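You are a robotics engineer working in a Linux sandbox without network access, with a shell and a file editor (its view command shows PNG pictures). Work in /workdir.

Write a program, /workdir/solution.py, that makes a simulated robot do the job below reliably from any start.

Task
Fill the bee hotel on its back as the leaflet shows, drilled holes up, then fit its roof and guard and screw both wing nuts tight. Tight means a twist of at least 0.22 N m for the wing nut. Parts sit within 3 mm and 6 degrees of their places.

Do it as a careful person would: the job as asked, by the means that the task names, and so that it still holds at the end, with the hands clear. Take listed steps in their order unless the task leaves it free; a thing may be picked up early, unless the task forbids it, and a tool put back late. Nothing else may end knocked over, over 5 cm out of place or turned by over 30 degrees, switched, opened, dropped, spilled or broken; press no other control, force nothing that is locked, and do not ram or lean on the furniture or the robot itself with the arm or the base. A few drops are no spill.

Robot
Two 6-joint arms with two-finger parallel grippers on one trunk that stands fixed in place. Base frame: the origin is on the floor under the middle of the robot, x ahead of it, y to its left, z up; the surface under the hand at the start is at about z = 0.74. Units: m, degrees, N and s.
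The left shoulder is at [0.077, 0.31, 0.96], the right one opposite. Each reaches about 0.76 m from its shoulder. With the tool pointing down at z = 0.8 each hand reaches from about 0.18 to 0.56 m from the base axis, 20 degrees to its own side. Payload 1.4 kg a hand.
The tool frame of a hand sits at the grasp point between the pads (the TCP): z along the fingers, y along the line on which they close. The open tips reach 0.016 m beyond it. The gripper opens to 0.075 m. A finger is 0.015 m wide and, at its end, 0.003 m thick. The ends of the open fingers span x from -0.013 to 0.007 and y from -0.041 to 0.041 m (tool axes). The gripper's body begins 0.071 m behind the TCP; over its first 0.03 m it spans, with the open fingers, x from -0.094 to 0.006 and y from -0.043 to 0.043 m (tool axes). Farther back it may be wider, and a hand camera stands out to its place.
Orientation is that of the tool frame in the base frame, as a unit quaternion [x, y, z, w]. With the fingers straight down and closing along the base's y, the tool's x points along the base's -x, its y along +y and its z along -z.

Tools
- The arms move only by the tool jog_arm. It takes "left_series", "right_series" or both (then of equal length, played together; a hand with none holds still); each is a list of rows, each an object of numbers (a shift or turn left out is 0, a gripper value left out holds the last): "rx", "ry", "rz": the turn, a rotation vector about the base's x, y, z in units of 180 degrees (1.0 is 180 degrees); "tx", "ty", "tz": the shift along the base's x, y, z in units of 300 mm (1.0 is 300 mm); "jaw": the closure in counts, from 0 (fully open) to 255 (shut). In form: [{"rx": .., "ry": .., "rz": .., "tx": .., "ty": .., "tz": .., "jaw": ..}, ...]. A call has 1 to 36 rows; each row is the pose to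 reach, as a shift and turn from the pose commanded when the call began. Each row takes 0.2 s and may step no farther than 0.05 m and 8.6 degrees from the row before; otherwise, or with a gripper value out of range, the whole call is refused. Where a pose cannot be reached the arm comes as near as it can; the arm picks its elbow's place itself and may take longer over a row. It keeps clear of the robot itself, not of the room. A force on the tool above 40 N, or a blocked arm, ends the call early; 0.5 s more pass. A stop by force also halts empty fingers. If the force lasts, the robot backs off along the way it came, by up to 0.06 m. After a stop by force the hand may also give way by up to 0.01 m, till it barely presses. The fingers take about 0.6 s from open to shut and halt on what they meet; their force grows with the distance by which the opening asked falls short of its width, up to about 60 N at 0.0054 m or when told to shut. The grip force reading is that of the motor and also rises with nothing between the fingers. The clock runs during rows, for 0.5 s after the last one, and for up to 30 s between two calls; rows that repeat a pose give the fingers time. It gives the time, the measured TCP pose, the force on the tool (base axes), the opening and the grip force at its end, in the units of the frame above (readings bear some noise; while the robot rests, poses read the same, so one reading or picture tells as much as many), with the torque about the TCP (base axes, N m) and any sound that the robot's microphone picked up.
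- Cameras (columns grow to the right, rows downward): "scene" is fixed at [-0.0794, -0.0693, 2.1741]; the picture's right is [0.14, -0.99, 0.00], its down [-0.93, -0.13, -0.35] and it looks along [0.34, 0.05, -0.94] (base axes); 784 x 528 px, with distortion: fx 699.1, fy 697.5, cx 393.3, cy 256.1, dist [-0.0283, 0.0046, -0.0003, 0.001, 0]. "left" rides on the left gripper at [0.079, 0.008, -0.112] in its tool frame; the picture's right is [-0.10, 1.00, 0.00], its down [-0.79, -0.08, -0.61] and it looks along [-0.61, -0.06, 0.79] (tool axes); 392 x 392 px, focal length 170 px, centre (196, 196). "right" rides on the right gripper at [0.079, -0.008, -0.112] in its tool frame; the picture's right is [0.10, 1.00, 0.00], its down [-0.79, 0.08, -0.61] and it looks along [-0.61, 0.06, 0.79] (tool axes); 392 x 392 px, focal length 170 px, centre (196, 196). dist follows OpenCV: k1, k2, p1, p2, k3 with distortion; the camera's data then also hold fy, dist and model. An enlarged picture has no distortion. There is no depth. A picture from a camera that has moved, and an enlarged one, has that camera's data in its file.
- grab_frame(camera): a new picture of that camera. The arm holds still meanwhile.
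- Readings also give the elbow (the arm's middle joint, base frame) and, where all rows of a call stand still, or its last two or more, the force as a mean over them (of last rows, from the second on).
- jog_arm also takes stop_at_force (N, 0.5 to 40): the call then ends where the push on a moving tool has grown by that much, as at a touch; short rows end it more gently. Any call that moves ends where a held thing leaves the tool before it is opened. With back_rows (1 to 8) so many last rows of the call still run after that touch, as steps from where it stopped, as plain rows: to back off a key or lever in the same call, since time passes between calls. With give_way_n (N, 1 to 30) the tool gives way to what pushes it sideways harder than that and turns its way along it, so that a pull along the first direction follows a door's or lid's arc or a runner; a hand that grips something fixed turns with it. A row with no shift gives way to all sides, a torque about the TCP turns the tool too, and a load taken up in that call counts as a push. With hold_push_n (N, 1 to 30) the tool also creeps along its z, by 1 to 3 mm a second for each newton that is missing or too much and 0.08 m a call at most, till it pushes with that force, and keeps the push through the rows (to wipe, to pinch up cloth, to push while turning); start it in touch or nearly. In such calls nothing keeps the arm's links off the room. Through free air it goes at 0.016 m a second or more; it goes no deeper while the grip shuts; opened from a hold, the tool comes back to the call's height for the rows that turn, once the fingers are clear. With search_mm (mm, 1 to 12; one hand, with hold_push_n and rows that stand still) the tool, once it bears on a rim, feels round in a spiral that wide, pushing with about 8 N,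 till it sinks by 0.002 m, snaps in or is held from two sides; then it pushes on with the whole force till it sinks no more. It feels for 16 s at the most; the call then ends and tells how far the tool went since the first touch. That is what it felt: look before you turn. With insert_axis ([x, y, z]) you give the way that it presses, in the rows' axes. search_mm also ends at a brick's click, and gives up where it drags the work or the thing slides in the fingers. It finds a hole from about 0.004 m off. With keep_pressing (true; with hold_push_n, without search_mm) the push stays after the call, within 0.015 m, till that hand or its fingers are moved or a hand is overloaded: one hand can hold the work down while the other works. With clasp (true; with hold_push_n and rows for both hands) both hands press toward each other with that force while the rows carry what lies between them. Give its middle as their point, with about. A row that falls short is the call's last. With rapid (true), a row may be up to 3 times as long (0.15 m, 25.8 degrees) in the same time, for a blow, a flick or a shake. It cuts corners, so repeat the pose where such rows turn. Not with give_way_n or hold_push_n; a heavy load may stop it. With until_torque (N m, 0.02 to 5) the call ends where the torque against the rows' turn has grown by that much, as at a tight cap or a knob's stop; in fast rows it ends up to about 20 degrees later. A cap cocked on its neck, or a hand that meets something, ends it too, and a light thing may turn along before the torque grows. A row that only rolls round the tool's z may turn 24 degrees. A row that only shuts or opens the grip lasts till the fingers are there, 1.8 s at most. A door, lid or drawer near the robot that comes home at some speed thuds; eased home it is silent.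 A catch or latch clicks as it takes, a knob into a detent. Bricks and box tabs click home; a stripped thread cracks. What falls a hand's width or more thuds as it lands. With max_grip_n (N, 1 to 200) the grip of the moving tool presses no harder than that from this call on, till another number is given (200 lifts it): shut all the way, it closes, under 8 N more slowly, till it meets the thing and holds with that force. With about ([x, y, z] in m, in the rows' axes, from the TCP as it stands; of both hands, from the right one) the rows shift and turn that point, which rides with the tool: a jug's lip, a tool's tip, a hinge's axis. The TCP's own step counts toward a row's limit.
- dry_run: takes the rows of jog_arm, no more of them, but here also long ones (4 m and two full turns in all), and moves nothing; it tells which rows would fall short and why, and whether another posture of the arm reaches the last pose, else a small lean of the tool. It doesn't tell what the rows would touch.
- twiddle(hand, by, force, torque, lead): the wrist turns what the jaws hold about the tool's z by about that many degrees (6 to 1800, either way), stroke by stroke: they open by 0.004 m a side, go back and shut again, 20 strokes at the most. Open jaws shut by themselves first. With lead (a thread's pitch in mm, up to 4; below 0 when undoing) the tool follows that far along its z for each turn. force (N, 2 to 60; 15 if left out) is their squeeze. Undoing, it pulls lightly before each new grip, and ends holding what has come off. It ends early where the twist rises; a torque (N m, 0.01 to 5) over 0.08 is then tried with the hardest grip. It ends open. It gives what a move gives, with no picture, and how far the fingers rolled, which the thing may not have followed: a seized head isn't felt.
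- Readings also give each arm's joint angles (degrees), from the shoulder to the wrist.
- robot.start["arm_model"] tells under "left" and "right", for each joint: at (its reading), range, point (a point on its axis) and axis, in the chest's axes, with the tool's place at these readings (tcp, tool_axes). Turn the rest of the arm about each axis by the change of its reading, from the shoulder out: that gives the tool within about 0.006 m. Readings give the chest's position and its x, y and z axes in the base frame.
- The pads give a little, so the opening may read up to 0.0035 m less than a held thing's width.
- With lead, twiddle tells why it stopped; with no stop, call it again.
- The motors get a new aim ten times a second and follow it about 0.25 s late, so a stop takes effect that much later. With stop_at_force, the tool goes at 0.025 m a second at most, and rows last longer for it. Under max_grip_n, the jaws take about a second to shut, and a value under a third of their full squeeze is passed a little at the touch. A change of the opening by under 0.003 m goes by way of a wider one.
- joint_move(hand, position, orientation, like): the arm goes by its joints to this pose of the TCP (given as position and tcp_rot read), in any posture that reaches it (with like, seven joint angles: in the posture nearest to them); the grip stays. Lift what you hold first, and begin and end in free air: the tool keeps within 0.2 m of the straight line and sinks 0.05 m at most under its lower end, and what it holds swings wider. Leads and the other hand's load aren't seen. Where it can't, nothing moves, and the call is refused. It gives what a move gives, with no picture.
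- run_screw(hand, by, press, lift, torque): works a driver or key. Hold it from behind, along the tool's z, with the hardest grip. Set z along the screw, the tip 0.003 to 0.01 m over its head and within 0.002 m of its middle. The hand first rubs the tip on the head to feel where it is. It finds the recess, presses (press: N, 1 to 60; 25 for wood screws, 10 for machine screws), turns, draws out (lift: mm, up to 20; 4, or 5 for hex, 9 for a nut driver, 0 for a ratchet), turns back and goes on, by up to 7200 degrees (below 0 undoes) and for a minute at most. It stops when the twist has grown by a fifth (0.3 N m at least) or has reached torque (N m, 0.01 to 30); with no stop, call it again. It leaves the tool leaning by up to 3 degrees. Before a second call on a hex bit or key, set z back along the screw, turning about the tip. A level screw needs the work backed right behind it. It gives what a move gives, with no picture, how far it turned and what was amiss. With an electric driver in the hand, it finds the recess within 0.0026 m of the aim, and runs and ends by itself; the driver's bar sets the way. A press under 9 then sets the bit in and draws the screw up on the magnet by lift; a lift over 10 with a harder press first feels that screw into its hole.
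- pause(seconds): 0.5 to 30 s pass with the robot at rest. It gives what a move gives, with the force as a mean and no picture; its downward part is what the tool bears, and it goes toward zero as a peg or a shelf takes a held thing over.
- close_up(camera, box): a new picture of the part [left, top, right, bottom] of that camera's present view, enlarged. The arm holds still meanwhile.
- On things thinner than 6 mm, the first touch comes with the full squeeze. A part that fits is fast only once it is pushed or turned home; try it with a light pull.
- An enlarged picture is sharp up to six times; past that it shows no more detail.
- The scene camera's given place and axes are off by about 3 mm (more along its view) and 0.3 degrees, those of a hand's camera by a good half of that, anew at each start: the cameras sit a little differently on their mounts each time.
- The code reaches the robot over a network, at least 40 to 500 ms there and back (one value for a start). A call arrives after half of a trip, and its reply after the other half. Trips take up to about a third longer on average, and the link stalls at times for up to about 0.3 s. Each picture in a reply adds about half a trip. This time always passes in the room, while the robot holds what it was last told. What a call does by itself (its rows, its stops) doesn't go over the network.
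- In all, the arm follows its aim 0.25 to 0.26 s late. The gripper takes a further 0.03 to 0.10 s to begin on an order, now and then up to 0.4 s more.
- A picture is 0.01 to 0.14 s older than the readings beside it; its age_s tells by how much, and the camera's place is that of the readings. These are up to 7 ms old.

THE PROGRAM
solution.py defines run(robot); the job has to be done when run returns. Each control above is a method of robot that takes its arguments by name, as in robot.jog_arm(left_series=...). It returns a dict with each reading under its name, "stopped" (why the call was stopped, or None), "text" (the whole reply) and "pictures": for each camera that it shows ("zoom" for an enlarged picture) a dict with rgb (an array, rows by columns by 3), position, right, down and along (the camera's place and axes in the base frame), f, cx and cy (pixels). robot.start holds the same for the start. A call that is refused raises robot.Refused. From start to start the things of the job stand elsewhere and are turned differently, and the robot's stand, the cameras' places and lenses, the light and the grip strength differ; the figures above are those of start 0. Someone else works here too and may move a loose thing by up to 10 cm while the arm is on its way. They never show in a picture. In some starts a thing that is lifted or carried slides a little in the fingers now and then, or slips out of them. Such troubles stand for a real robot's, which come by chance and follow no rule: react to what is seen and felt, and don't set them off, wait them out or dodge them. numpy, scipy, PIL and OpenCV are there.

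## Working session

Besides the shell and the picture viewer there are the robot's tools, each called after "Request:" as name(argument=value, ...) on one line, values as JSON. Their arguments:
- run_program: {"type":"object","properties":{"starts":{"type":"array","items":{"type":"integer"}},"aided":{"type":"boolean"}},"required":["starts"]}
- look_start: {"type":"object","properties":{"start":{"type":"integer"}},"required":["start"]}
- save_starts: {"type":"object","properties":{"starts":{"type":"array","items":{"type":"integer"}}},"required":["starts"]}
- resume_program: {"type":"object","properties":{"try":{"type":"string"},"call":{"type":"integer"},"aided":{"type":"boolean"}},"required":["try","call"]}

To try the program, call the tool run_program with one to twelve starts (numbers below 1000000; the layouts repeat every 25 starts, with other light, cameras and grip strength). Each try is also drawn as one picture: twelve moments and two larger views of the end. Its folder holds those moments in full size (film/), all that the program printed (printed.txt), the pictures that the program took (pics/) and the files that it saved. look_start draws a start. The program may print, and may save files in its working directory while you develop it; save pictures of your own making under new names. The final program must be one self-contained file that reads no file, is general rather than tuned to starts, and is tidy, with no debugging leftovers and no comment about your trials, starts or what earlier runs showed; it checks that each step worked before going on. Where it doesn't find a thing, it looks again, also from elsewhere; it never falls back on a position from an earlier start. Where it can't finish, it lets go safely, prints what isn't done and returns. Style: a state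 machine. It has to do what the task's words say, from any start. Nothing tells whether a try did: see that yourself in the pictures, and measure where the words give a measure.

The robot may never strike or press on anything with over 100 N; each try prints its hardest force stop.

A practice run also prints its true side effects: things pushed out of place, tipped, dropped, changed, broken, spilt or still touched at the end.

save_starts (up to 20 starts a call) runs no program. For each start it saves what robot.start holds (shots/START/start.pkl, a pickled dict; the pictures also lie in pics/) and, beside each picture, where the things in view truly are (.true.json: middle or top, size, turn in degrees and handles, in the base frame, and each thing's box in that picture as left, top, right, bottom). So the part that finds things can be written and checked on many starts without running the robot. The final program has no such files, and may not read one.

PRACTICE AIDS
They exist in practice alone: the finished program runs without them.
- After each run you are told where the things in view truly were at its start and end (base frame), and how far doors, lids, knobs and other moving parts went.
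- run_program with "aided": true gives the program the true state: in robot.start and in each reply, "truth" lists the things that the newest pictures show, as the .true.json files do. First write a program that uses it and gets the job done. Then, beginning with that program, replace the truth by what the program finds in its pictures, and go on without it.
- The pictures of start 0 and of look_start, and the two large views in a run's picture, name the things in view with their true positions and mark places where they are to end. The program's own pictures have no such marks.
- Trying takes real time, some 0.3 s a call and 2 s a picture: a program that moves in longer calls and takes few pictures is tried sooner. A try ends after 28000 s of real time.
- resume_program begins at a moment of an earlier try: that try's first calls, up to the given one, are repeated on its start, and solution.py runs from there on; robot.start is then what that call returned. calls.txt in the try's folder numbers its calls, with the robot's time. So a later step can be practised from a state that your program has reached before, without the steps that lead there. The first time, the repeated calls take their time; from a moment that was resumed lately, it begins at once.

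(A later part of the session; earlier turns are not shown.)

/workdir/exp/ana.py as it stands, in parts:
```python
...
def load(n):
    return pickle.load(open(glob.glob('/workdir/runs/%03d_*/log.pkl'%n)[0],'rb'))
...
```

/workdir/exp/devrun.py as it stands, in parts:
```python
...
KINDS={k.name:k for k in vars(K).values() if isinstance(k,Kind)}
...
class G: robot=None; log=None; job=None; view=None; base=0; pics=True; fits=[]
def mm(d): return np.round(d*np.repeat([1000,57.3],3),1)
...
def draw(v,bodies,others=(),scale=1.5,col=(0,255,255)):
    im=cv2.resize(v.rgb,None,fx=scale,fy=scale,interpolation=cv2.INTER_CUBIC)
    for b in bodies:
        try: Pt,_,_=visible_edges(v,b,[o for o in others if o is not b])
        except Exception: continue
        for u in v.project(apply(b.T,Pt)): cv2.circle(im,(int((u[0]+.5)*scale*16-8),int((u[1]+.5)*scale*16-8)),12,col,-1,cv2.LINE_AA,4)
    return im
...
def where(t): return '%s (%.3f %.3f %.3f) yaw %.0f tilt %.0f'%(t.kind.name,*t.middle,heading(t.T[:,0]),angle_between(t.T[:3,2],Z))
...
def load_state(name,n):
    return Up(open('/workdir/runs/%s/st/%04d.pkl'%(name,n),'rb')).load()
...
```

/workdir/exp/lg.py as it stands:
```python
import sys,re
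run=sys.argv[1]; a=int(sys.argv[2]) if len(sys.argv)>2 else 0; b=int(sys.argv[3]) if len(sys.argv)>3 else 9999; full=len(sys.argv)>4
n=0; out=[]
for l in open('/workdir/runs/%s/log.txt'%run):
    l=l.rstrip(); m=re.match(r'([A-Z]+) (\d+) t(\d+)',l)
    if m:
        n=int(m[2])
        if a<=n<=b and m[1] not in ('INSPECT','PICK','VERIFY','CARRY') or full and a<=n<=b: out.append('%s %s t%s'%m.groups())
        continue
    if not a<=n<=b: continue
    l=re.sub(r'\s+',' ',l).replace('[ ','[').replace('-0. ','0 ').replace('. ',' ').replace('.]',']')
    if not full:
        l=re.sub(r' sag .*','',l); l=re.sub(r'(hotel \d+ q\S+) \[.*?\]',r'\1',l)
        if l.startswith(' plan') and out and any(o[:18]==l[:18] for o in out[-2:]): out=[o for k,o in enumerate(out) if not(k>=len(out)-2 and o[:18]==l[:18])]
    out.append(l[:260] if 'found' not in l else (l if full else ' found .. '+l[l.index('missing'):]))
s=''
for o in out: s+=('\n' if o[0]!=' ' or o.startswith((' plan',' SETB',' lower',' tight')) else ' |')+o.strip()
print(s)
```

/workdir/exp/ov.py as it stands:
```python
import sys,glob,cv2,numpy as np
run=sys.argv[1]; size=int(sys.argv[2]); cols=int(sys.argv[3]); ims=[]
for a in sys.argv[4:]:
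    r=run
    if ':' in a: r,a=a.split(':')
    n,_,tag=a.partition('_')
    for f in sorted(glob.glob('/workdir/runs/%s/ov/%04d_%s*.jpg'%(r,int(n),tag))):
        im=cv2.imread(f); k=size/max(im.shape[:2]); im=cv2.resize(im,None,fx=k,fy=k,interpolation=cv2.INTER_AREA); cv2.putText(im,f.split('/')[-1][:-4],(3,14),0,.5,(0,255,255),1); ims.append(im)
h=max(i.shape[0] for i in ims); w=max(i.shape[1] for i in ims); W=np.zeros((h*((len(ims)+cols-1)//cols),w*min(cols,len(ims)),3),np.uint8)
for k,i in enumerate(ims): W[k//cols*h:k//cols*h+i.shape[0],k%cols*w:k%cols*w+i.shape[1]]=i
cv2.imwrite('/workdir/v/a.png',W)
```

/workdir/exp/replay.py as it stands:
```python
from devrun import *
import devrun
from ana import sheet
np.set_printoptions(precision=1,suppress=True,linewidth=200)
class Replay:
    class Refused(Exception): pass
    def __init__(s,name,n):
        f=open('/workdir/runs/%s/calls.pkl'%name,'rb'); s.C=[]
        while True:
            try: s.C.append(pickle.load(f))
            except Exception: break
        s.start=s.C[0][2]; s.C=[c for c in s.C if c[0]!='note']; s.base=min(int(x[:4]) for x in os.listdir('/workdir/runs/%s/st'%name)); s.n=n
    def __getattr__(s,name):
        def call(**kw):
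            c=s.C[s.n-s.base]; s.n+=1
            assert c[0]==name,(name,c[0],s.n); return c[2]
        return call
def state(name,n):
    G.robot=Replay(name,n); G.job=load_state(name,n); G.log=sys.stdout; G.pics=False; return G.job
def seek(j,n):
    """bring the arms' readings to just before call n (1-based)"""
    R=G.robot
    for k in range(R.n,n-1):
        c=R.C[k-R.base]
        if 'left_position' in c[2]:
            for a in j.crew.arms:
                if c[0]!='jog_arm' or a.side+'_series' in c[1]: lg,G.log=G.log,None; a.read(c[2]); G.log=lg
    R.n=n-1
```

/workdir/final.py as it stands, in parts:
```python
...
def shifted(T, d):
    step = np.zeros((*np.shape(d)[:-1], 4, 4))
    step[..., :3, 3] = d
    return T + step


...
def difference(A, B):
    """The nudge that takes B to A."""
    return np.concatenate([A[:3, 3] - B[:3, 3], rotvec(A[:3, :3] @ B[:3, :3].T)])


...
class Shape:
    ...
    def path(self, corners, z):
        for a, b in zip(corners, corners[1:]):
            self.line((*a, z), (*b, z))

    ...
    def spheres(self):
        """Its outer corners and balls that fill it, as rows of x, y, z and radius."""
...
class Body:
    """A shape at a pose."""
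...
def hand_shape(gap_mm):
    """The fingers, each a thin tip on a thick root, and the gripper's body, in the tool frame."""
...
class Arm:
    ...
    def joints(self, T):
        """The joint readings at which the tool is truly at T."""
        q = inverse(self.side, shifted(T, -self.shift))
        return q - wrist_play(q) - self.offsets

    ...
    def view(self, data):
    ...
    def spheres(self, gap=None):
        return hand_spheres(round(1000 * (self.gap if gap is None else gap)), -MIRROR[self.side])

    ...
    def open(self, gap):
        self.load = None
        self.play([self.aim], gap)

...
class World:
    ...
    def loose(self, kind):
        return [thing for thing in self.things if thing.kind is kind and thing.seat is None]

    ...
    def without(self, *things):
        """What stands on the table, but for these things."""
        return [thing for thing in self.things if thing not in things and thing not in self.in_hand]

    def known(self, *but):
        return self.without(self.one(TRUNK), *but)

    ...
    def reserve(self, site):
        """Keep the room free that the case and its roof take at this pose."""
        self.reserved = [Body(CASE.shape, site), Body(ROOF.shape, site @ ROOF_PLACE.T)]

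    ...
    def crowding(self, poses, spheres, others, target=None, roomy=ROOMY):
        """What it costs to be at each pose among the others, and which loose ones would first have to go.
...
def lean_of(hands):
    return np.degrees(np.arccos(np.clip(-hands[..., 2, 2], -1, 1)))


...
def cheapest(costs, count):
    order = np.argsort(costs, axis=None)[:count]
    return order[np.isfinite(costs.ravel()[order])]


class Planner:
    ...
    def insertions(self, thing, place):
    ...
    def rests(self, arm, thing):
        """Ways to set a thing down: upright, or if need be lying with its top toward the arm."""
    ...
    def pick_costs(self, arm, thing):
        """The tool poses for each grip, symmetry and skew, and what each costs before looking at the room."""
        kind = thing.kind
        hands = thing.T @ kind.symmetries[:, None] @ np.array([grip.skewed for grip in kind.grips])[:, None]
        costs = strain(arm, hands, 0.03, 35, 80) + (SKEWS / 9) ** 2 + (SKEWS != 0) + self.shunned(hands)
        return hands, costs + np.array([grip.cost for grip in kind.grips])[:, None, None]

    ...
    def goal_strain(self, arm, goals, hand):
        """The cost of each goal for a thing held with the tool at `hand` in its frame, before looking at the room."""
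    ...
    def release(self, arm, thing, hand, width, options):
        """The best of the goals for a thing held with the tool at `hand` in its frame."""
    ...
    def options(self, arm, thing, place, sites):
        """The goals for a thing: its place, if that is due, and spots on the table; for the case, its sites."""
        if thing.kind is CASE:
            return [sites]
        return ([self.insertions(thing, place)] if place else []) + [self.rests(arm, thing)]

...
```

```bash
cd /workdir; grep -A8 "^CARRY 461" runs/028_start26/log.txt | cut -c1-220; python exp/ov.py 028_start26 330 3 457 463_load 466_load 469_load 483 486 489_part; ls runs/028_start26/ov | sed -n '/045[0-9]/p;/04[6-9][0-9]/p' | tr '\n' ' '
```

```text
CARRY 461 t774 cpu83 #11
    hotel 463 q0.91 [-1.  -0.7 -0.5  0.2 -0.1 -0.2] load q0.66 [-7.7 -1.8 -1.2  0.1 -8.4 -0. ] SLID foot [-7.8  4.3 90.3]
CARRY 464 t782 cpu83 #11
    hotel 466 q0.93 [ 0.2  0.9 -0.   0.1  0.   0. ] load q0.68 [-0.1  0.1 -0.2 -0.1 -0.3 -0. ]  foot [-0.5  1.1 92.8]
    hotel 469 q0.92 [-0.4 -0.6  0.1 -0.1 -0.1 -0.1] load q0.66 [-0.1  0.1 -0.2 -0.1 -0.2 -0.1]  foot [-0.6  0.2 71.9]
    lower 477 goal 16 ok (-0.6 0.8 53) (1.5 2.6 35) (0.6 2.5 23) (0.9 3.1 22) w(-0.5 2.8 23) (-0.2 2.6 22) (1.8 2.9 22)
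VERIFY 480 t812 cpu83 #11
    hotel 482 q0.91 [ 0.  -0.2  0.5 -0.1 -0.   0. ]
    part 483 q0.33 [ 0.2  0.1 -0.6 -0.1 -0.1 -0. ]
0450_part.jpg 0454_again0.jpg 0454_again1.jpg 0457_glance.jpg 0463_hotel.jpg 0464_load.jpg 0466_hotel.jpg 0467_load.jpg 0469_hotel.jpg 0470_load.jpg 0482_hotel.jpg 0483_part.jpg 0485_hotel.jpg 0486_part.jpg 0488_hotel.jpg 0489_part.jpg 0497_plan.jpg 
```

```bash
cd /workdir; python exp/ov.py 028_start26 330 3 457 464_load 470_load 483 486 489_part
```

```text
(no output)
```

View /workdir/v/a.png

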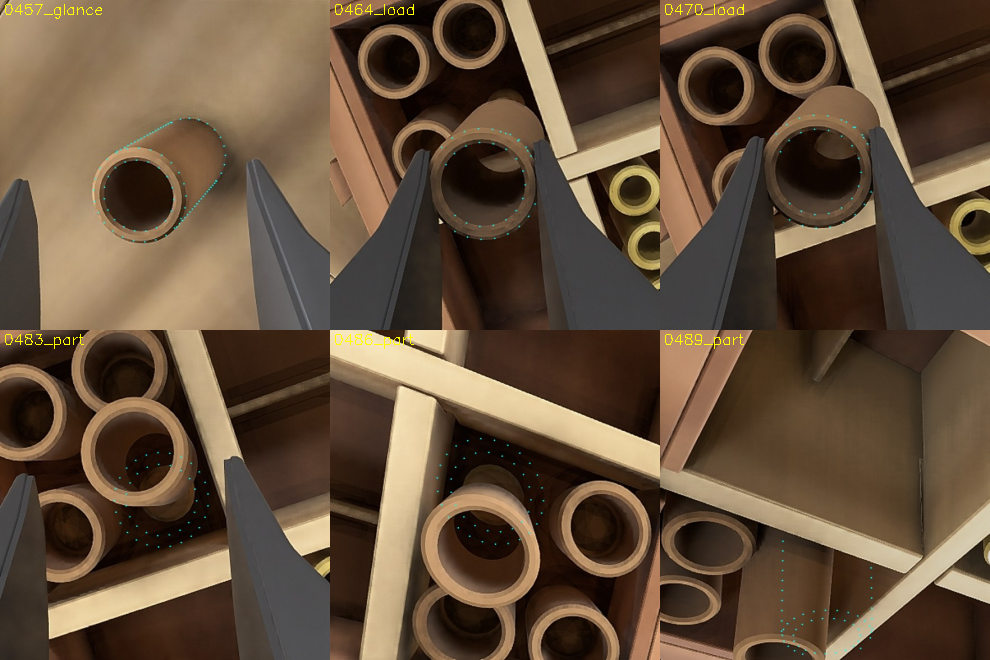

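```bash
cd /workdir; for s in 78 33 36 0 52 56 59 7 4 30 10 26; do echo "$s: $(grep -m3 -E "plan l long|grasp|load q" runs/028_start$s/log.txt | tail -2 | cut -c1-130 | tr -s ' ' | tr '\n' '|') $(grep -m1 "load q" runs/028_start$s/log.txt | sed 's/.*load/load/' | tr -s ' ') $(grep -m1 lower runs/028_start$s/log.txt | cut -c1-30)"; done; f(){ ls runs/028_start$1/ov/*_load.jpg | sed -n "$2p" | sed 's/.*\/\([0-9]*\)_.*/\1/'; }; for s in 78 33 36 56; do grep -n -m1 -A8 "plan l long" runs/028_start$s/log.txt | grep -m1 "^[0-9]*.CARRY"; done
```

```text
78:  load q0.91 [ 2.7 -1. 0.4 -0.2 0.2 -0. ] | grasp 152 [ 0.5 -1.9 -0.1 -0.2 -0.1 -0.1] gap 15.9 of 15.7 sag [-0.2 0. -0.1 0.4 -0.1 0.1]| load q0.91 [ 2.7 -1. 0.4 -0.2 0.2 -0. ]      lower 190 goal 0 STUCK (1.
33:  load q0.83 [-0.7 0.4 0.1 0. 0.1 0. ] | grasp 148 [ 0.5 -0.8 0.5 -0.1 -0.1 -0. ] gap 16.0 of 18.0 sag [ 0. -0. -0. 0. 0. 0.]| load q0.83 [-0.7 0.4 0.1 0. 0.1 0. ]      lower 208 goal 0 STUCK (-0
36:  load q0.85 [-0.6 1.9 0.1 -0.2 -0. -0.1] | plan l long divider (0.603 0.294 0.774) yaw 90 tilt 1 r0.54 lean 7 skew 7 gap 30 -> place lean 0 cost 5.1 0.2s| load q0.85 [-0.6 1.9 0.1 -0.2 -0. -0.1]      lower 173 goal 0 STUCK (1.
0:  load q0.79 [-0.7 1.2 -0.6 -0. 0.1 -0. ] | grasp 157 [ 0.9 -0.9 3.9 0.1 -0.1 -0. ] gap 15.8 of 15.9 sag [-0. -0.1 -0. 0. 0.1 -0.1]| load q0.79 [-0.7 1.2 -0.6 -0. 0.1 -0. ]  
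52:  load q0.80 [-0.2 -1.3 0.3 -0.1 0.1 0. ] | grasp 152 [ 0.6 -0.6 1.9 -0.1 0. -0.2] gap 16.0 of 15.7 sag [ 0.1 0.1 -0.3 0.2 -0.1 -0. ]| load q0.80 [-0.2 -1.3 0.3 -0.1 0.1 0. ]      lower 188 goal 0 ok (0.1 -
56:  load q0.80 [-0.6 0.5 0.2 0.6 0.2 0. ] | grasp 149 [0.4 1.1 0.6 0.1 0.2 0.4] gap 16.7 of 18.0 sag [ 0. -0. -0. 0. 0.1 0.1]| load q0.80 [-0.6 0.5 0.2 0.6 0.2 0. ]      lower 209 goal 0 ok (1.5 0
59:  load q0.87 [ 0.8 -0.5 -0.2 0.2 0.2 0.1] | plan l long divider (0.605 0.292 0.776) yaw 90 tilt 0 r0.54 lean 12 skew 7 gap 30 -> place lean 10 cost 5.1 0.2s| load q0.87 [ 0.8 -0.5 -0.2 0.2 0.2 0.1]      lower 172 goal 0 ok (0.2 -
7:  plan l long divider (0.555 0.294 0.777) yaw 90 tilt 0 r0.49 lean 0 skew 0 gap 30 -> place lean 0 cost 0.8 0.0s| grasp 130 [-0.2 1.1 1.3 0.1 0.2 0.2] gap 6.9 of 7.8 sag [-0.1 0.2 -0.3 0.3 -0. -0. ]| load q0.82 [ 0.3 -0.7 -0.3 0.6 0.3 0.3] foot [ 0.7 0.1 108.3]     lower 144 goal -0 ok (-0.3
4:  load q0.89 [ 0.3 -2. 0.7 0.4 0.1 0.1] | plan l long divider (0.609 0.394 0.777) yaw 90 tilt 1 r0.56 lean 14 skew 14 gap 30 -> place lean 0 cost 5.8 0.2s| load q0.89 [ 0.3 -2. 0.7 0.4 0.1 0.1]      lower 168 goal 0 ok (-0.3 
30:  load q0.85 [ 0.2 -2.3 -0.4 0.2 0. -0. ] | plan l long divider (0.605 0.343 0.776) yaw 90 tilt 0 r0.55 lean 7 skew 7 gap 30 -> place lean 0 cost 2.8 0.2s| load q0.85 [ 0.2 -2.3 -0.4 0.2 0. -0. ]      lower 168 goal 0 ok (0.8 1
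10:  load q0.89 [ 1.4 -0.2 0. -0.1 0.1 0. ] | plan l long divider (0.605 0.343 0.777) yaw 90 tilt 0 r0.55 lean 7 skew 7 gap 30 -> place lean 0 cost 2.9 0.2s| load q0.89 [ 1.4 -0.2 0. -0.1 0.1 0. ]      lower 163 goal 0 ok (0.7 1
26:  load q0.90 [ 0.3 -1.1 -0.1 0.1 0. 0. ] | plan l long divider (0.555 0.392 0.777) yaw 90 tilt 0 r0.50 lean 0 skew 0 gap 30 -> place lean 0 cost 1.1 0.1s| load q0.90 [ 0.3 -1.1 -0.1 0.1 0. 0. ]      lower 166 goal 0 ok (0.5 0
35-CARRY 173 t347 cpu60 #0
45-CARRY 189 t354 cpu61 #0
25-CARRY 153 t268 cpu58 #0
45-CARRY 191 t378 cpu55 #0
```

```bash
cd /workdir; cat > exp/loads.py <<'E'
"""all see_load calls of recorded runs: (name, call, kind name, view, arm.T, gripped, solids)"""
from replay import *
import copy
def collect(name):
    out=[]; R=None
    ns=sorted(int(x[:4]) for x in os.listdir('runs/%s/st'%name)); calls_=sorted(int(x[:4]) for x in os.listdir('runs/%s/ov'%name) if 'load' in x)
    R=Replay(name,0); G.robot=R; G.log=None; G.pics=False
    for n in calls_:
        m=max(k for k in ns if k<n); j=G.job=load_state(name,m); arm=j.crew.active
        if arm is None or arm.load is None: continue
        R.n=m; seek(j,n); c=R.C[n-1-R.base]
        if c[0]!='close_up': print('?',name,n,c[0]); continue
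        v=arm.view(c[2]['pictures']['zoom'])
        out.append(dict(name=name,n=n,state=m,kind=arm.load.thing.kind.name,view=v,T=arm.T,hold=arm.load.gripped,gap=arm.gap,side=arm.side))
    return out
if __name__=='__main__':
    D=[]
    for name in sys.argv[1:]: D+=collect(name)
    for d in D: d['view'].rgb=cv2.imencode('.jpg',d['view'].rgb,[1,97])[1]; d['view'].__dict__.pop('clear',None); d['view'].hand=None
    pickle.dump(D,open('v/loads.pkl','wb')); print(len(D),collections.Counter(d['kind'] for d in D))
def loads():
    D=pickle.load(open('/workdir/v/loads.pkl','rb'))
    for d in D: d['view'].rgb=cv2.imdecode(d['view'].rgb,1); d['view'].hand=Body(hand_shape(round(d['gap']*1000)),d['T'])
    return D
E
python exp/loads.py $(ls runs | grep ^028) 2>&1 | tail -5; python - <<'E'
import sys; sys.path[:0]=['/workdir/exp']
from loads import *
D=loads(); ims=[]
for s in (78,33,36,56,7,4):
    d=next(d for d in D if d['name']=='028_start%d'%s and d['kind']=='long divider'); print(s,d['n'],d['view'].f,mm(difference(d['hold'],np.eye(4))))
    im=draw(d['view'],[Body(KINDS[d['kind']].shape,d['T']@d['hold'])],scale=1.25,col=(255,0,0)); ims.append(im[:,80:410,::-1])
cv2.imwrite('v/a.png',np.vstack([np.hstack(ims[:3]),np.hstack(ims[3:])]))
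E
```

```text
382 Counter({'bamboo cane': 113, 'nesting tube': 83, 'long divider': 51, 'drilled block': 38, 'short divider': 23, 'roof': 23, 'wing nut': 17, 'birch log': 14, 'case': 11, 'guard': 9})
78 176 341.6 [-19.2   0.   54.1   0.  179.8   0. ]
33 192 355.5 [ -20.6    0.    56.2    0.  -179.9    0. ]
36 156 368.0 [-39.5   0.   54.6   0.  180.    0. ]
56 194 351.0 [  -9.6    0.    60.2    0.  -169.9    0. ]
7 133 349.8 [-21.    0.   56.2   0.  180.    0. ]
4 157 348.6 [-18.5   0.   55.7   0.  179.9   0. ]
```

View /workdir/v/a.png

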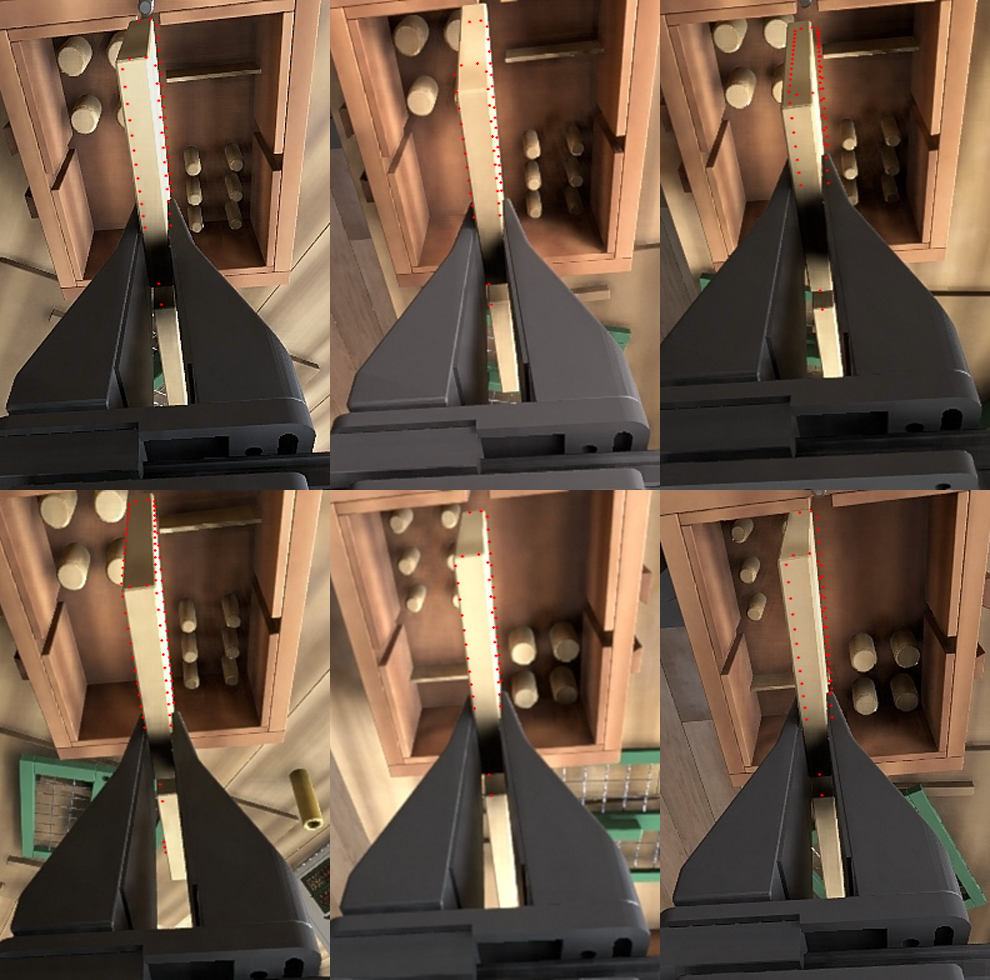

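```bash
cd /workdir; python exp/lg.py 028_start78 165 225 full | cut -c1-600 | head -14; python exp/lg.py 028_start36 145 200 full | cut -c1-600 | head -10
```

```text
PICK 165 t329 |glance 169 q0.81 [-0.4 -0.5 0.6 0.4 -0.1 0 ] |grasp 173 [-0.6 1.4 -0.8 -0.3 0.1 0.1] gap 7.2 of 7.8 sag [-0.1 0.2 0 0.1 -0.1 0 ]
CARRY 173 t347 |hotel 175 q0.88 [0.1 -3.9 1.7 -0.2 0.1 -0.1] load q0.73 [0.1 -0.9 0.4 -0.4 0.1 -0.1] foot [4 0.5 105.5] |hotel 178 q0.88 [0.2 0.2 -0.2 0 0 0.1] load q0.73 [0.3 -0.9 0 -0.1 0.2 -0.1] foot [-0.3 0.5 91.2]
lower 190 goal 0 STUCK (1.8 -0.2 68) (1.2 -0.6 57) (-5.1 -1.7 47) w(-3.7 -1.8 48) (-5.0 -1.9 46) w(-4.3 -1.4 48) (-5.1 -1.6 46) w(-3.5 -1.0 47) (-4.8 -1.3 46) (-0.5 -0.1 92)
SETBACK 190 Setback the long divider did not go in
RECOVER 190 t400
CARRY 191 t401 |hotel 193 q0.86 [0.2 0.2 0 0 0.1 0 ] load q0.81 [0.2 -0.8 0 -0.8 0.2 -0.6] foot [-0.1 0.6 110.9] |hotel 196 q0.88 [-0.5 -0.4 -0.1 0 -0.1 -0.1] load q0.81 [0.9 -0.9 0.2 -0.7 0.1 -0.6] foot [0.5 0.2 90 ] |hotel 199 q0.87 [0.4 0.1 0.1 0 0 0 ] load q0.80 [0.1 -0.8 0 -0.8 0 -0.6] foot [-0.6 0.5 89.8]
lower 212 goal 0 STUCK (0.5 0.6 72) (-4.7 -0.4 59) w(-1.4 -1.9 59) (-1.8 -1.9 58) w(-0.9 0.8 57) (-1.8 0.4 57) w(0.7 -3.7 54) (0.4 -4.3 53) (0.3 -4.3 38) (-0.6 -4.7 35) (0.2 -1.9 93)
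SETBACK 212 Setback the long divider did not go in
RECOVER 212 t455
CARRY 213 t457 |hotel 215 q0.88 [-0.6 0.2 0 0 0 0 ] load q0.50 [0.1 -1 0.4 1.1 0 0.1] foot [0.4 -0.6 109.6] |hotel 218 q0.86 [1.2 0.2 0.1 -0.1 0 0.2] load q0.49 [-0.3 -1 -0.1 1.3 -0.1 -0.2] foot [1.3 -0.2 91 ] |hotel 221 q0.85 [0.3 0.8 -0.1 0.1 0 0.1] load q0.53 [0.6 -1 0.4 1.3 0.2 -0.2] foot [1.2 1.1 89.4]
lower 233 goal 0 STUCK (-0.9 0.3 75) (-0.6 0.4 55) (-4.8 -0.7 40) w(-3.9 -1.2 39) (-5.6 -1.5 37) w(-4.2 -1.3 37) (-5.3 -1.6 37) w(-4.9 1.2 38) (-5.7 0.6 37) (-1.5 -0.6 95)
SETBACK 233 Setback the long divider did not go in

PICK 146 t252 |glance 149 q0.84 [-1.3 2.1 0.5 -0.1 0.2 -0.3] |grasp 153 [0.9 -0.7 2.2 0 -0.5 0 ] gap 7.2 of 7.8 sag [0 -0.1 0.2 -0.1 0 0 ]
CARRY 153 t268 |hotel 155 q0.82 [-2.6 -2.1 1.5 -0.2 0.2 -0.6] load q0.68 [-0.9 -1.7 0 -0.4 0 -0.3] foot [1.6 0.3 111 ] |hotel 158 q0.82 [0.3 -0.9 0.4 -0.1 -0.1 -0.1] load q0.65 [-0.6 -1.7 0 -0.3 0 -0.3] foot [0.9 -0.1 91 ] |hotel 161 q0.81 [-0.3 0.7 0 0.1 0 0 ] load q0.70 [-0.7 -1.7 0 -0.3 0 -0.3] foot [-0.7 -1.6 92.6]
lower 173 goal 0 STUCK (1.0 -0.3 76) (0.3 -0.8 73) w(1.8 -0.8 74) (2.1 -2.3 72) w(-0.6 -3.6 68) (-0.9 -4.4 53) (0.9 -6.3 51) w(0.3 -4.0 53) (1.2 -6.0 51) (1.6 0.4 89)
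SETBACK 173 Setback the long divider did not go in
RECOVER 173 t319
CARRY 174 t320 |hotel 176 q0.81 [-0.1 0.4 -0.1 -0.1 0 0.1] load q0.71 [-0.1 -1.7 0.2 -0.3 0 -0.3] foot [0 0 109.1] |hotel 179 q0.81 [1.1 0.3 -0.3 0 0 0.1] load q0.71 [-0.4 -1.8 0.1 -0.4 0 -0.3] foot [-0.3 1.3 90.2] |hotel 182 q0.82 [-1 -0.3 0.3 0.1 0 -0.1] load q0.71 [-0.3 -1.7 0.1 -0.4 0 -0.2] foot [-0.6 -1.3 91 ]
lower 193 goal 0 STUCK (1.0 0.0 74) (1.3 -0.5 72) w(-0.1 0.1 73) (1.4 -2.2 71) w(0.7 -0.5 72) (1.0 -1.5 71) w(-0.6 0.8 72) (0.9 -1.5 71) (0.8 1.1 89)
SETBACK 193 Setback the long divider did not go in
RECOVER 193 t366
```

```bash
cd /workdir; for s in 52 56 7 59; do echo "== $s"; n=$(grep -n "plan . roof" runs/028_start$s/log.txt | head -1 | cut -d: -f1); tail -n +$n runs/028_start$s/log.txt | grep -E "plan . roof|grasp|load q|lower|part" | head -11 | tr -s ' ' | cut -c1-260 | sed 's/hotel \([0-9]*\) q[^l]*load/\1 load/; s/sag.*//' | awk '!s[$0]++' | head -9; done
```

```text
== 52
 plan r roof (0.535 -0.433 0.783) yaw 165 tilt 8 r0.49 lean 13 skew 0 gap 31 -> place lean 20 cost 3.5 0.0s
 plan r roof (0.534 -0.433 0.783) yaw 165 tilt 8 r0.49 lean 13 skew 0 gap 31 -> place lean 20 cost 3.5 0.0s
 grasp 644 [ 1.8 -2.1 3.5 -0.1 -0.5 -0.2] gap 9.3 of 9.2 
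 646 load q0.81 [ 0.3 1.2 -0.8 0.2 0.2 -0.2] foot [ 0.5 -2. 99.1]
 649 load q0.80 [ 0.1 1.3 -0.6 0.2 0.1 -0.2] foot [-1.5 -0.4 79.6]
 652 load q0.79 [ 0.2 1.3 -0.7 0.2 0.2 -0.2] foot [-1. -0.5 81.1]
 lower 665 goal 0 STUCK (-0.4 -0.5 65) (-1.1 -0.2 64) w(3.7 1.4 59) (0.8 2.3 61) (0.8 2.3 52) (-0.5 1.1 51) w(2.0 2.5 52) (0.5 1.4 51) w(1.3 2.4 52) (0.0 1.4 51) (0.1 1.8 79)
 668 load q0.81 [ 1.9 2.4 -1.9 -0.6 1.1 -0.1] foot [ 0.3 -1.3 101.3]
 671 load q0.82 [ 1.8 2.3 -1.8 -0.6 1.1 -0.1] foot [-0.4 0.8 80.3]
== 56
 plan r roof (0.538 -0.509 0.787) yaw -100 tilt 5 r0.52 lean 11 skew 14 gap 31 -> place lean 0 cost 6.5 0.0s
 plan r roof (0.537 -0.511 0.788) yaw -100 tilt 4 r0.52 lean 11 skew 14 gap 31 -> place lean 0 cost 6.5 0.0s
 grasp 648 [ 1.3 0.1 2.4 -0.2 -0.1 0.1] gap 9.0 of 9.2 
 651 load q0.82 [ 1.9 1.6 2.5 -0.6 0.4 -0.5] foot [-4. 4.8 96.4]
 654 load q0.82 [ 1.7 1.9 2.5 -0.9 0.3 -0.5] foot [-0.5 2.2 79.5]
 657 load q0.81 [ 1.7 1.9 2.5 -0.8 0.3 -0.5] foot [-0.3 1.4 78.6]
 lower 667 goal -0 ok (-0.5 1.4 61) (-0.2 1.0 53) (-0.2 2.2 50) w(0.7 1.2 52) (-0.4 1.4 50) w(2.4 1.8 46) (1.9 0.9 27) (1.8 1.0 5) (1.8 1.0 -0)
 part 673 q0.94 [-1.1 0.4 -2.7 0. 0.3 0.2]
 grasp 683 [-1.1 -0.9 0.1 -0. 0. 0.3] gap 11.5 of 11.2 
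== 7
 plan r roof (0.577 -0.444 0.785) yaw 180 tilt 1 r0.54 lean 10 skew 0 gap 31 -> place lean 10 cost 2.7 0.0s
 plan r roof (0.575 -0.445 0.786) yaw 180 tilt 1 r0.53 lean 10 skew 0 gap 31 -> place lean 10 cost 2.7 0.0s
 grasp 604 [-0.2 -0.9 1. -0. 0. 0.1] gap 9.4 of 9.2 
 606 load q0.77 [ 1.2 1.7 -0.8 0.1 -0.1 -0.2] foot [ -0.6 -4.2 100.3]
 609 load q0.76 [ 1.2 1.6 -0.8 0.2 -0. -0.2] foot [ 0.3 1. 81.7]
 612 load q0.80 [ 1.4 1.7 -1.1 0.1 -0.2 -0.2] foot [-0.4 -1.9 76.8]
 lower 623 goal 0 ok (-0.6 -0.9 64) (-0.6 -0.9 63) w(2.0 -0.4 57) (1.5 0.4 60) (0.8 1.8 53) (-0.1 2.7 50) w(1.0 0.8 46) (0.6 1.3 28) (0.2 1.6 7) (0.1 1.7 -2)
 part 629 q0.79 [ 1.2 -0. -1.3 -0.7 0. -0. ]
 grasp 639 [-0.4 -0.4 -0.7 0. 0.2 -0. ] gap 11.1 of 11.2 
== 59
 plan r roof (0.607 -0.383 0.785) yaw -133 tilt 0 r0.55 lean 14 skew 14 gap 31 -> place lean 0 cost 8.0 0.0s
 plan r roof (0.605 -0.384 0.788) yaw -133 tilt 1 r0.55 lean 14 skew 14 gap 31 -> place lean 0 cost 8.1 0.0s
 grasp 593 [-0.6 0.3 1.1 -0.2 0.2 0. ] gap 9.8 of 9.2 
 597 load q0.74 [-3.9 0.8 0.3 -1. -1.5 0.1] foot [ 4.3 4.5 96.6]
 600 load q0.74 [-3.7 0.8 0.7 -1. -1.2 0.1] foot [ 0.1 1.1 76.1]
 603 load q0.73 [-3.6 0.8 0.8 -1. -1.1 0.1] foot [ 0.4 1.1 77.5]
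 lower 614 goal -0 STUCK (-1.1 3.9 63) (-3.7 9.8 58) w(-2.8 4.5 60) (-3.7 6.5 58) w(-1.2 5.4 59) (-3.6 7.9 56) w(-0.7 3.4 57) (-1.6 3.9 56) (-0.0 0.7 79)
 617 load q0.89 [ 2.6 1. 5.8 -0.9 3.7 0.2] SLID foot [-5.8 -1.5 93.3]
 620 load q0.88 [-0.1 0.1 -0. -0.1 -0.1 0.1] foot [-0.5 2.2 98.8]
```

```bash
cd /workdir; python - <<'E'
import cv2,numpy as np,glob
fs=['runs/028_start52/ov/0653_load.jpg','runs/028_start56/ov/0673_part.jpg','runs/028_start7/ov/0629_part.jpg','runs/028_start56/ov/0657_hotel.jpg']
ims=[cv2.resize(cv2.imread(f),(500,500),interpolation=cv2.INTER_AREA) for f in fs]
cv2.imwrite('v/a.png',np.vstack([np.hstack(ims[:2]),np.hstack(ims[2:])]))
E
```

```text
(no output)
```

View /workdir/v/a.png

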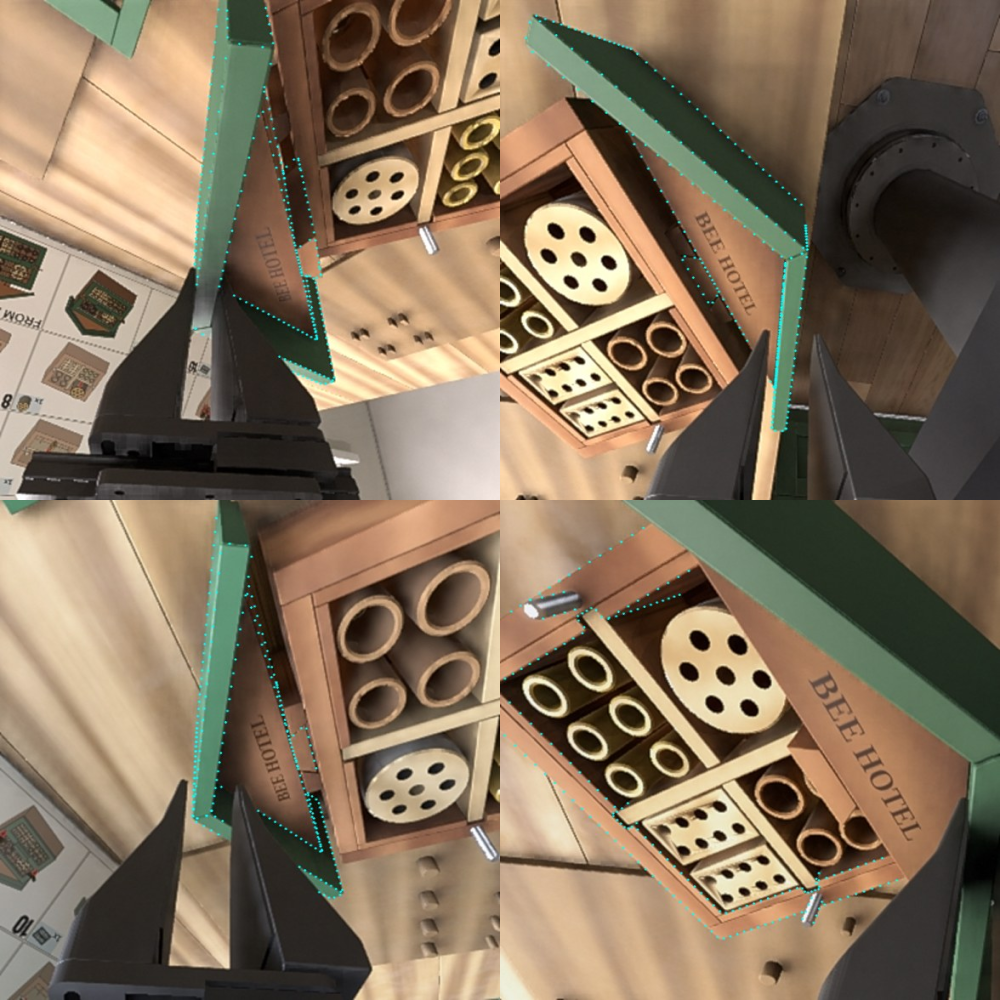

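```bash
cd /workdir; grep -rhoE '\{[^{}]*"(hotel roof|roof)[^{}]*\}' shots/*/pics/*.true.json runs/0*/pics/*.true.json start0/pics/*.json 2>/dev/null | head -5; python - <<'E'
import json,glob
n=0
for f in glob.glob('/workdir/shots/*/pics/*.true.json')+glob.glob('/workdir/runs/*/pics/*.true.json'):
    d=json.load(open(f)); d=d if isinstance(d,list) else d.get('things',d)
    for t in d:
        if any(w in t['name'] for w in('roof','guard','nut')) and n<12: print(f[9:30],{k:v for k,v in t.items() if k!='box'}); n+=1
E
ls runs/028_start10/ov | tail -22 | tr '\n' ' '; grep -A12 "plan . roof" runs/028_start10/log.txt | tail -n +3 | cut -c1-170 | head -24
```

```text
0617_again1.jpg 0620_glance.jpg 0638_plan.jpg 0644_plan.jpg 0651_plan.jpg 0658_plan.jpg 0747_plan.jpg 0754_plan.jpg 0760_plan.jpg 0766_plan.jpg 0855_plan.jpg 0861_plan.jpg 0868_plan.jpg 0874_plan.jpg 0963_plan.jpg 0969_plan.jpg 0976_plan.jpg 0983_plan.jpg 1072_plan.jpg 1078_plan.jpg 1084_plan.jpg 1090_plan.jpg     again 617 q0.90 2 [-0.4  0.1  0.3 -0.4  0.1 -0.4]
    plan r roof (0.607 -0.351 0.785) yaw -118 tilt 1 r0.55 lean 21 skew 21 gap 31 -> place lean 0 cost 10.6 0.0s
PICK 617 t1136 cpu95 #15
    glance 620 q0.81 [-0.9 -2.8  2.1  0.   0.2  0. ]
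      ! 624 stopped in row 3 (right hand): the held thing left the tool; the commanded pose is now the measured one
    grasp 625 [ 1.7 -0.5  1.6 -0.2 -0.5  0. ] gap 10.9 of 9.2 sag [-0.  -0.  -0.1 -0.  -0.1  0. ]
  SETBACK 625 Setback stopped in row 3 (right hand): the held thing left the tool; the commanded pose is now the measured one
RECOVER 625 t1152 cpu95 #15
CARRY 626 t1155 cpu95 #15
      ! 627 stopped in row 34 (right hand): the held thing left the tool; the commanded pose is now the measured one
  SETBACK 628 Slip the roof left the fingers
RECOVER 628 t1165 cpu95 #15
SEARCH 630 t1167 cpu95 #15
    found  missing {'roof': 1} 2s
```

```bash
cd /workdir; n=$(grep -m1 SETBACK runs/028_start0/log.txt | awk '{print $2}'); python exp/lg.py 028_start0 $((n-16)) $((n+1)) full | cut -c1-420; python exp/lg.py 028_start4 172 240 full | cut -c1-330 | head -24
```

```text
CHOOSE 165 t298
plan l long divider (0.602 0.291 0.776) yaw 90 tilt 0 r0.54 lean 17 skew 14 gap 30 -> place lean 10 cost 5.2 0.2s
INSPECT 165 t298 |again 170 q0.91 2 [0.2 -0.1 0.1 0.2 0.1 0.1]
plan l long divider (0.602 0.291 0.776) yaw 90 tilt 0 r0.54 lean 17 skew 14 gap 30 -> place lean 10 cost 5.2 0.0s
PICK 170 t311 |glance 173 q0.86 [-2.2 1.7 0 -0.1 0.2 0 ] |grasp 177 [-0.7 -2.1 0.1 0.1 0.1 -0.2] gap 6.8 of 7.8 sag [0 -0.1 0.2 -0.1 0 0.1]
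CARRY 177 t326 |hotel 179 q0.77 [1.8 -2.4 3.5 -0.3 0.1 0 ] load q0.65 [-5.8 -1.7 0.5 1.9 -7 -0.2] SLID foot [-1.5 0.3 108.2]
CARRY 180 t331
SETBACK 180 Setback there is no place for the long divider
RECOVER 180 t331
CARRY 181 t333
SETBACK 181 Setback there is no place for the long divider
RECOVER 181 t333

CHOOSE 174 t308
plan l short divider (0.554 0.393 0.777) yaw 90 tilt 0 r0.50 lean 7 skew 7 gap 30 -> place lean 1 cost 2.9 0.0s
INSPECT 174 t308 |again 178 q0.94 2 [-5.8 1.1 0.6 0.4 0.1 0.6]
plan l short divider (0.548 0.394 0.777) yaw 90 tilt 1 r0.50 lean 1 skew 0 gap 30 -> place lean 1 cost 2.5 0.0s
PICK 178 t316 |glance 181 q0.98 [6.7 -0.1 0 0.1 0.1 -0.2] |glance 183 q0.92 [4.6 1.2 0.5 0.1 -0.1 -0.1]
SETBACK 183 Setback the short divider can't be approached
RECOVER 183 t326
CHOOSE 185 t329
INSPECT 185 t329 |again 189 q0.93 2 [-9.5 -0.4 -0.2 -0.1 0.1 0.4]
plan l short divider (0.550 0.395 0.778) yaw 90 tilt 1 r0.50 lean 7 skew 7 gap 30 -> place lean 1 cost 2.9 0.0s
PICK 189 t337 |glance 192 q0.84 [1.2 0.2 -1.1 0.1 -0.1 -0.3] |grasp 196 [1 0.3 2.2 0 -0.1 0.1] gap 7.7 of 7.8 sag [-0.1 -0.1 0.1 -0.1 0 0 ]
CARRY 196 t353 |hotel 198 q0.88 [0.2 -1.7 -0.4 0.1 0.3 0 ] load q0.91 [1 -1.3 0 -0.3 0.3 -0.2] foot [0.5 -0.4 90.9] |hotel 201 q0.89 [-0.6 -0.8 0.2 -0.1 0 -0.1] load q0.91 [1 -1.4 0.1 -0.4 0.2 -0.1] foot [-1.8 0.4 70.7] |hotel 204 q0.91 [0.8 1.1 0.2 0.1 0 0.2] load q0.93 [0.9 -1.4 0.1 -0.3 0.2 -0.2] foot [0.6 0.3 72.1]
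lower 209 goal 0 ok (0.2 0.2 52) (-0.2 0.3 31) (-0.3 0.5 10) (-0.4 0.7 -2)
VERIFY 212 t379 |hotel 214 q0.88 [-0.7 -0.5 -0.3 0 0.1 -0.1] |part 215 q0.96 [-0.1 0.5 0 0.1 0.1 0 ]
CHOOSE 215 t380
plan l bamboo cane (0.442 0.178 0.768) yaw -0 tilt 0 r0.40 lean 0 skew 0 gap 40 -> place lean 1 cost 1.5 1.2s
INSPECT 215 t380 |again 219 q0.97 2 [-0.9 1.8 -0.3 0.1 -0.1 -0.2]
plan l bamboo cane (0.442 0.180 0.768) yaw -0 tilt 0 r0.40 lean 0 skew 0 gap 40 -> place lean 1 cost 1.5 0.3s
PICK 219 t390 |glance 222 q0.80 [0 -1 -0.9 -0.1 0 0 ] |grasp 225 [0 0.7 -0.1 0.1 0.2 0.1] gap 16.6 of 18.0 sag [0.1 0 0 0 -0.1 -0.1]
CARRY 225 t402 |! 226 heard: thud |! 226 stopped in row 11 (left hand): the held thing left the tool; the commanded pose is now the measured one
SETBACK 227 Slip the bamboo cane left the fingers
RECOVER 227 t407
SEARCH 229 t409 |found cane(0.494 0.076 t90 q0.75) missing {} 0s
```

```bash
cd /workdir; python exp/lg.py 028_start4 680 745 full | cut -c1-330 | head -14; grep -n "NONE" runs/028_start4/log.txt | head -3; grep -m1 "found" runs/028_start4/log.txt | grep -o "roof([^)]*)\|guard([^)]*)\|missing.*"; echo; python exp/lg.py 028_start7 690 900 | cut -c1-330 | head -24;  grep -m1 "found" runs/028_start7/log.txt | grep -o "nut([^)]*)\|missing.*"
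```

```text
VERIFY 691 t1300 |hotel 693 q0.88 [0.6 0.5 -0.2 0 -0.1 0.1] |part 694 q0.82 [0.2 -0.2 -2.2 0.3 0.2 0 ]
CHOOSE 694 t1301
plan NONE
SURVEY 694 t1301
SETBACK 726 Setback the goal is out of reach
RECOVER 726 t1334
SURVEY 728 t1337 |again 817 q0.91 66 [-0.7 0.5 -0.3 0 0.1 0 ] |found tray(0.472 0.342 t1 q0.58), leaflet(0.760 0.075 t0 q0.91), board(0.458 -0.256 t0 q0.61), guard(0.383 -0.236 t0 q0.84), roof(0.574 -0.365 t1 q0.86), nut(0.444 -0.425 t91 q0.86), nut(0.541 -0.105 t107 q0.64) missing {} 29s
331:    plan NONE
339:    plan NONE
344:    plan NONE
guard(0.387 -0.238 t1 q0.92)
roof(0.574 -0.365 t1 q0.88)
missing {} 41s


CHOOSE 763 t1518
plan NONE
SURVEY 763 t1518 |again 852 q0.89 66 [0 0.1 0 -0.3 0 -0.6] |found .. missing {} 4s
CHOOSE 852 t1616
plan NONE
SURVEY 852 t1616 |again 941 q0.88 66 [0.2 0.4 -0.4 0.3 0.1 0.1] |found .. missing {} 4s
nut(0.237 -0.394 t107 q0.88)
nut(0.443 -0.494 t0 q0.86)
missing {} 33s
```

```bash
cd /workdir; cat > exp/t43.py <<'E'
import sys; sys.path[:0]=['/workdir/exp']
from replay import *
def why(j,thing,place):
    P_=j.planner
    print(where(thing))
    for arm in j.crew.arms:
        hands,picks=P_.pick_costs(arm,thing); ok=np.isfinite(picks).any((1,2)); print(arm.side,'grips reachable',ok.sum(),'of',len(ok))
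        for name,goals in (('ins',P_.insertions(thing,place)),('rest',P_.rests(arm,thing))):
            n1=n2=n3=0; 
            for k in np.flatnonzero(ok):
                g=thing.kind.grips[k]
                a=np.isfinite(P_.goal_strain(arm,goals,g.T)).any(); n1+=a
                r=P_.release(arm,thing,g.T,g.width,[goals]); n2+=r.T is not None
                if r.T is not None:
                    ch=cheapest(picks[k],60); c,b=j.world.crowding(hands[k].reshape(-1,4,4)[ch],arm.spheres(min(g.width+.011,.075)),j.world.without(),thing); n3+=np.isfinite(c).any()
                    if np.isfinite(c).any() and n3<3: i=np.argmin(c); print('    ',k,c[i],[t.kind.name for t in b[i]],[t.kind.name for t in r.blockers])
            print('  ',name,len(goals.costs),'strain ok',n1,'release ok',n2,'pick room ok',n3, 'goal cost',goals.costs.min(initial=np.inf))
j=state('028_start4',694); j.world.reserve(j.world.one(CASE).T); print(where(j.world.one(CASE))); why(j,j.world.loose(ROOF)[0],j.places[0]); print([where(t) for t in j.world.known() if t.seat is None])
j=state('028_start7',763); why(j,j.world.loose(NUT)[0],j.places[0])
j=state('028_start0',180); arm=j.crew.active; print(mm(difference(arm.load.T,np.eye(4))))
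for g in j.planner.options(arm,j.thing,j.places[0],None):
    c=j.planner.goal_strain(arm,g,inv(arm.load.T)); print(len(c),c[:4])
    if len(c): 
        h=g.poses@inv(arm.load.T); print(lean_of(h)[:2],arm.joints(h)[:2],arm.joints(shifted(h,.091*Z))[:2])
E
python exp/t43.py; python exp/ov.py 028_start4 250 4 178 181 183; 
```

```text
case (0.362 0.015 0.787) yaw -90 tilt 0
roof (0.574 -0.365 0.788) yaw -110 tilt 1
left grips reachable 0 of 108
   ins 1 strain ok 0 release ok 0 pick room ok 0 goal cost inf
   rest 0 strain ok 0 release ok 0 pick room ok 0 goal cost inf
right grips reachable 74 of 108
   ins 1 strain ok 0 release ok 0 pick room ok 0 goal cost inf
   rest 0 strain ok 0 release ok 0 pick room ok 0 goal cost inf
['case (0.362 0.015 0.787) yaw -90 tilt 0', 'tray (0.472 0.342 0.748) yaw -0 tilt 1', 'leaflet (0.760 0.075 0.870) yaw -2 tilt 0', 'parts board (0.458 -0.256 0.748) yaw -4 tilt 0', 'guard (0.387 -0.238 0.767) yaw 114 tilt 1', 'roof (0.574 -0.365 0.788) yaw -110 tilt 1', 'wing nut (0.444 -0.424 0.743) yaw 2 tilt 91', 'wing nut (0.544 -0.106 0.750) yaw 142 tilt 0']
wing nut (0.237 -0.394 0.747) yaw -91 tilt 107
left grips reachable 0 of 41
   ins 24 strain ok 0 release ok 0 pick room ok 0 goal cost 0.36
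   rest 804 strain ok 0 release ok 0 pick room ok 0 goal cost 9.0
right grips reachable 29 of 41
   ins 24 strain ok 3 release ok 3 pick room ok 0 goal cost 0.36
   rest 804 strain ok 26 release ok 24 pick room ok 0 goal cost 9.0
[ -14.9   -1.7   59.5   -0.1 -177.    -2.9]
2 [inf inf]
[3.8 3.3] [[  51.6   51.4   67.7   62.3   85.4 -127.8]
 [  49.2   60.4   50.9   69.4   92.3   49.9]] [[  51.6   48.3   52.5   80.7   85.4 -127.8]
 [  49.2   64.4   22.1   94.1   92.3   49.9]]
0 []
```

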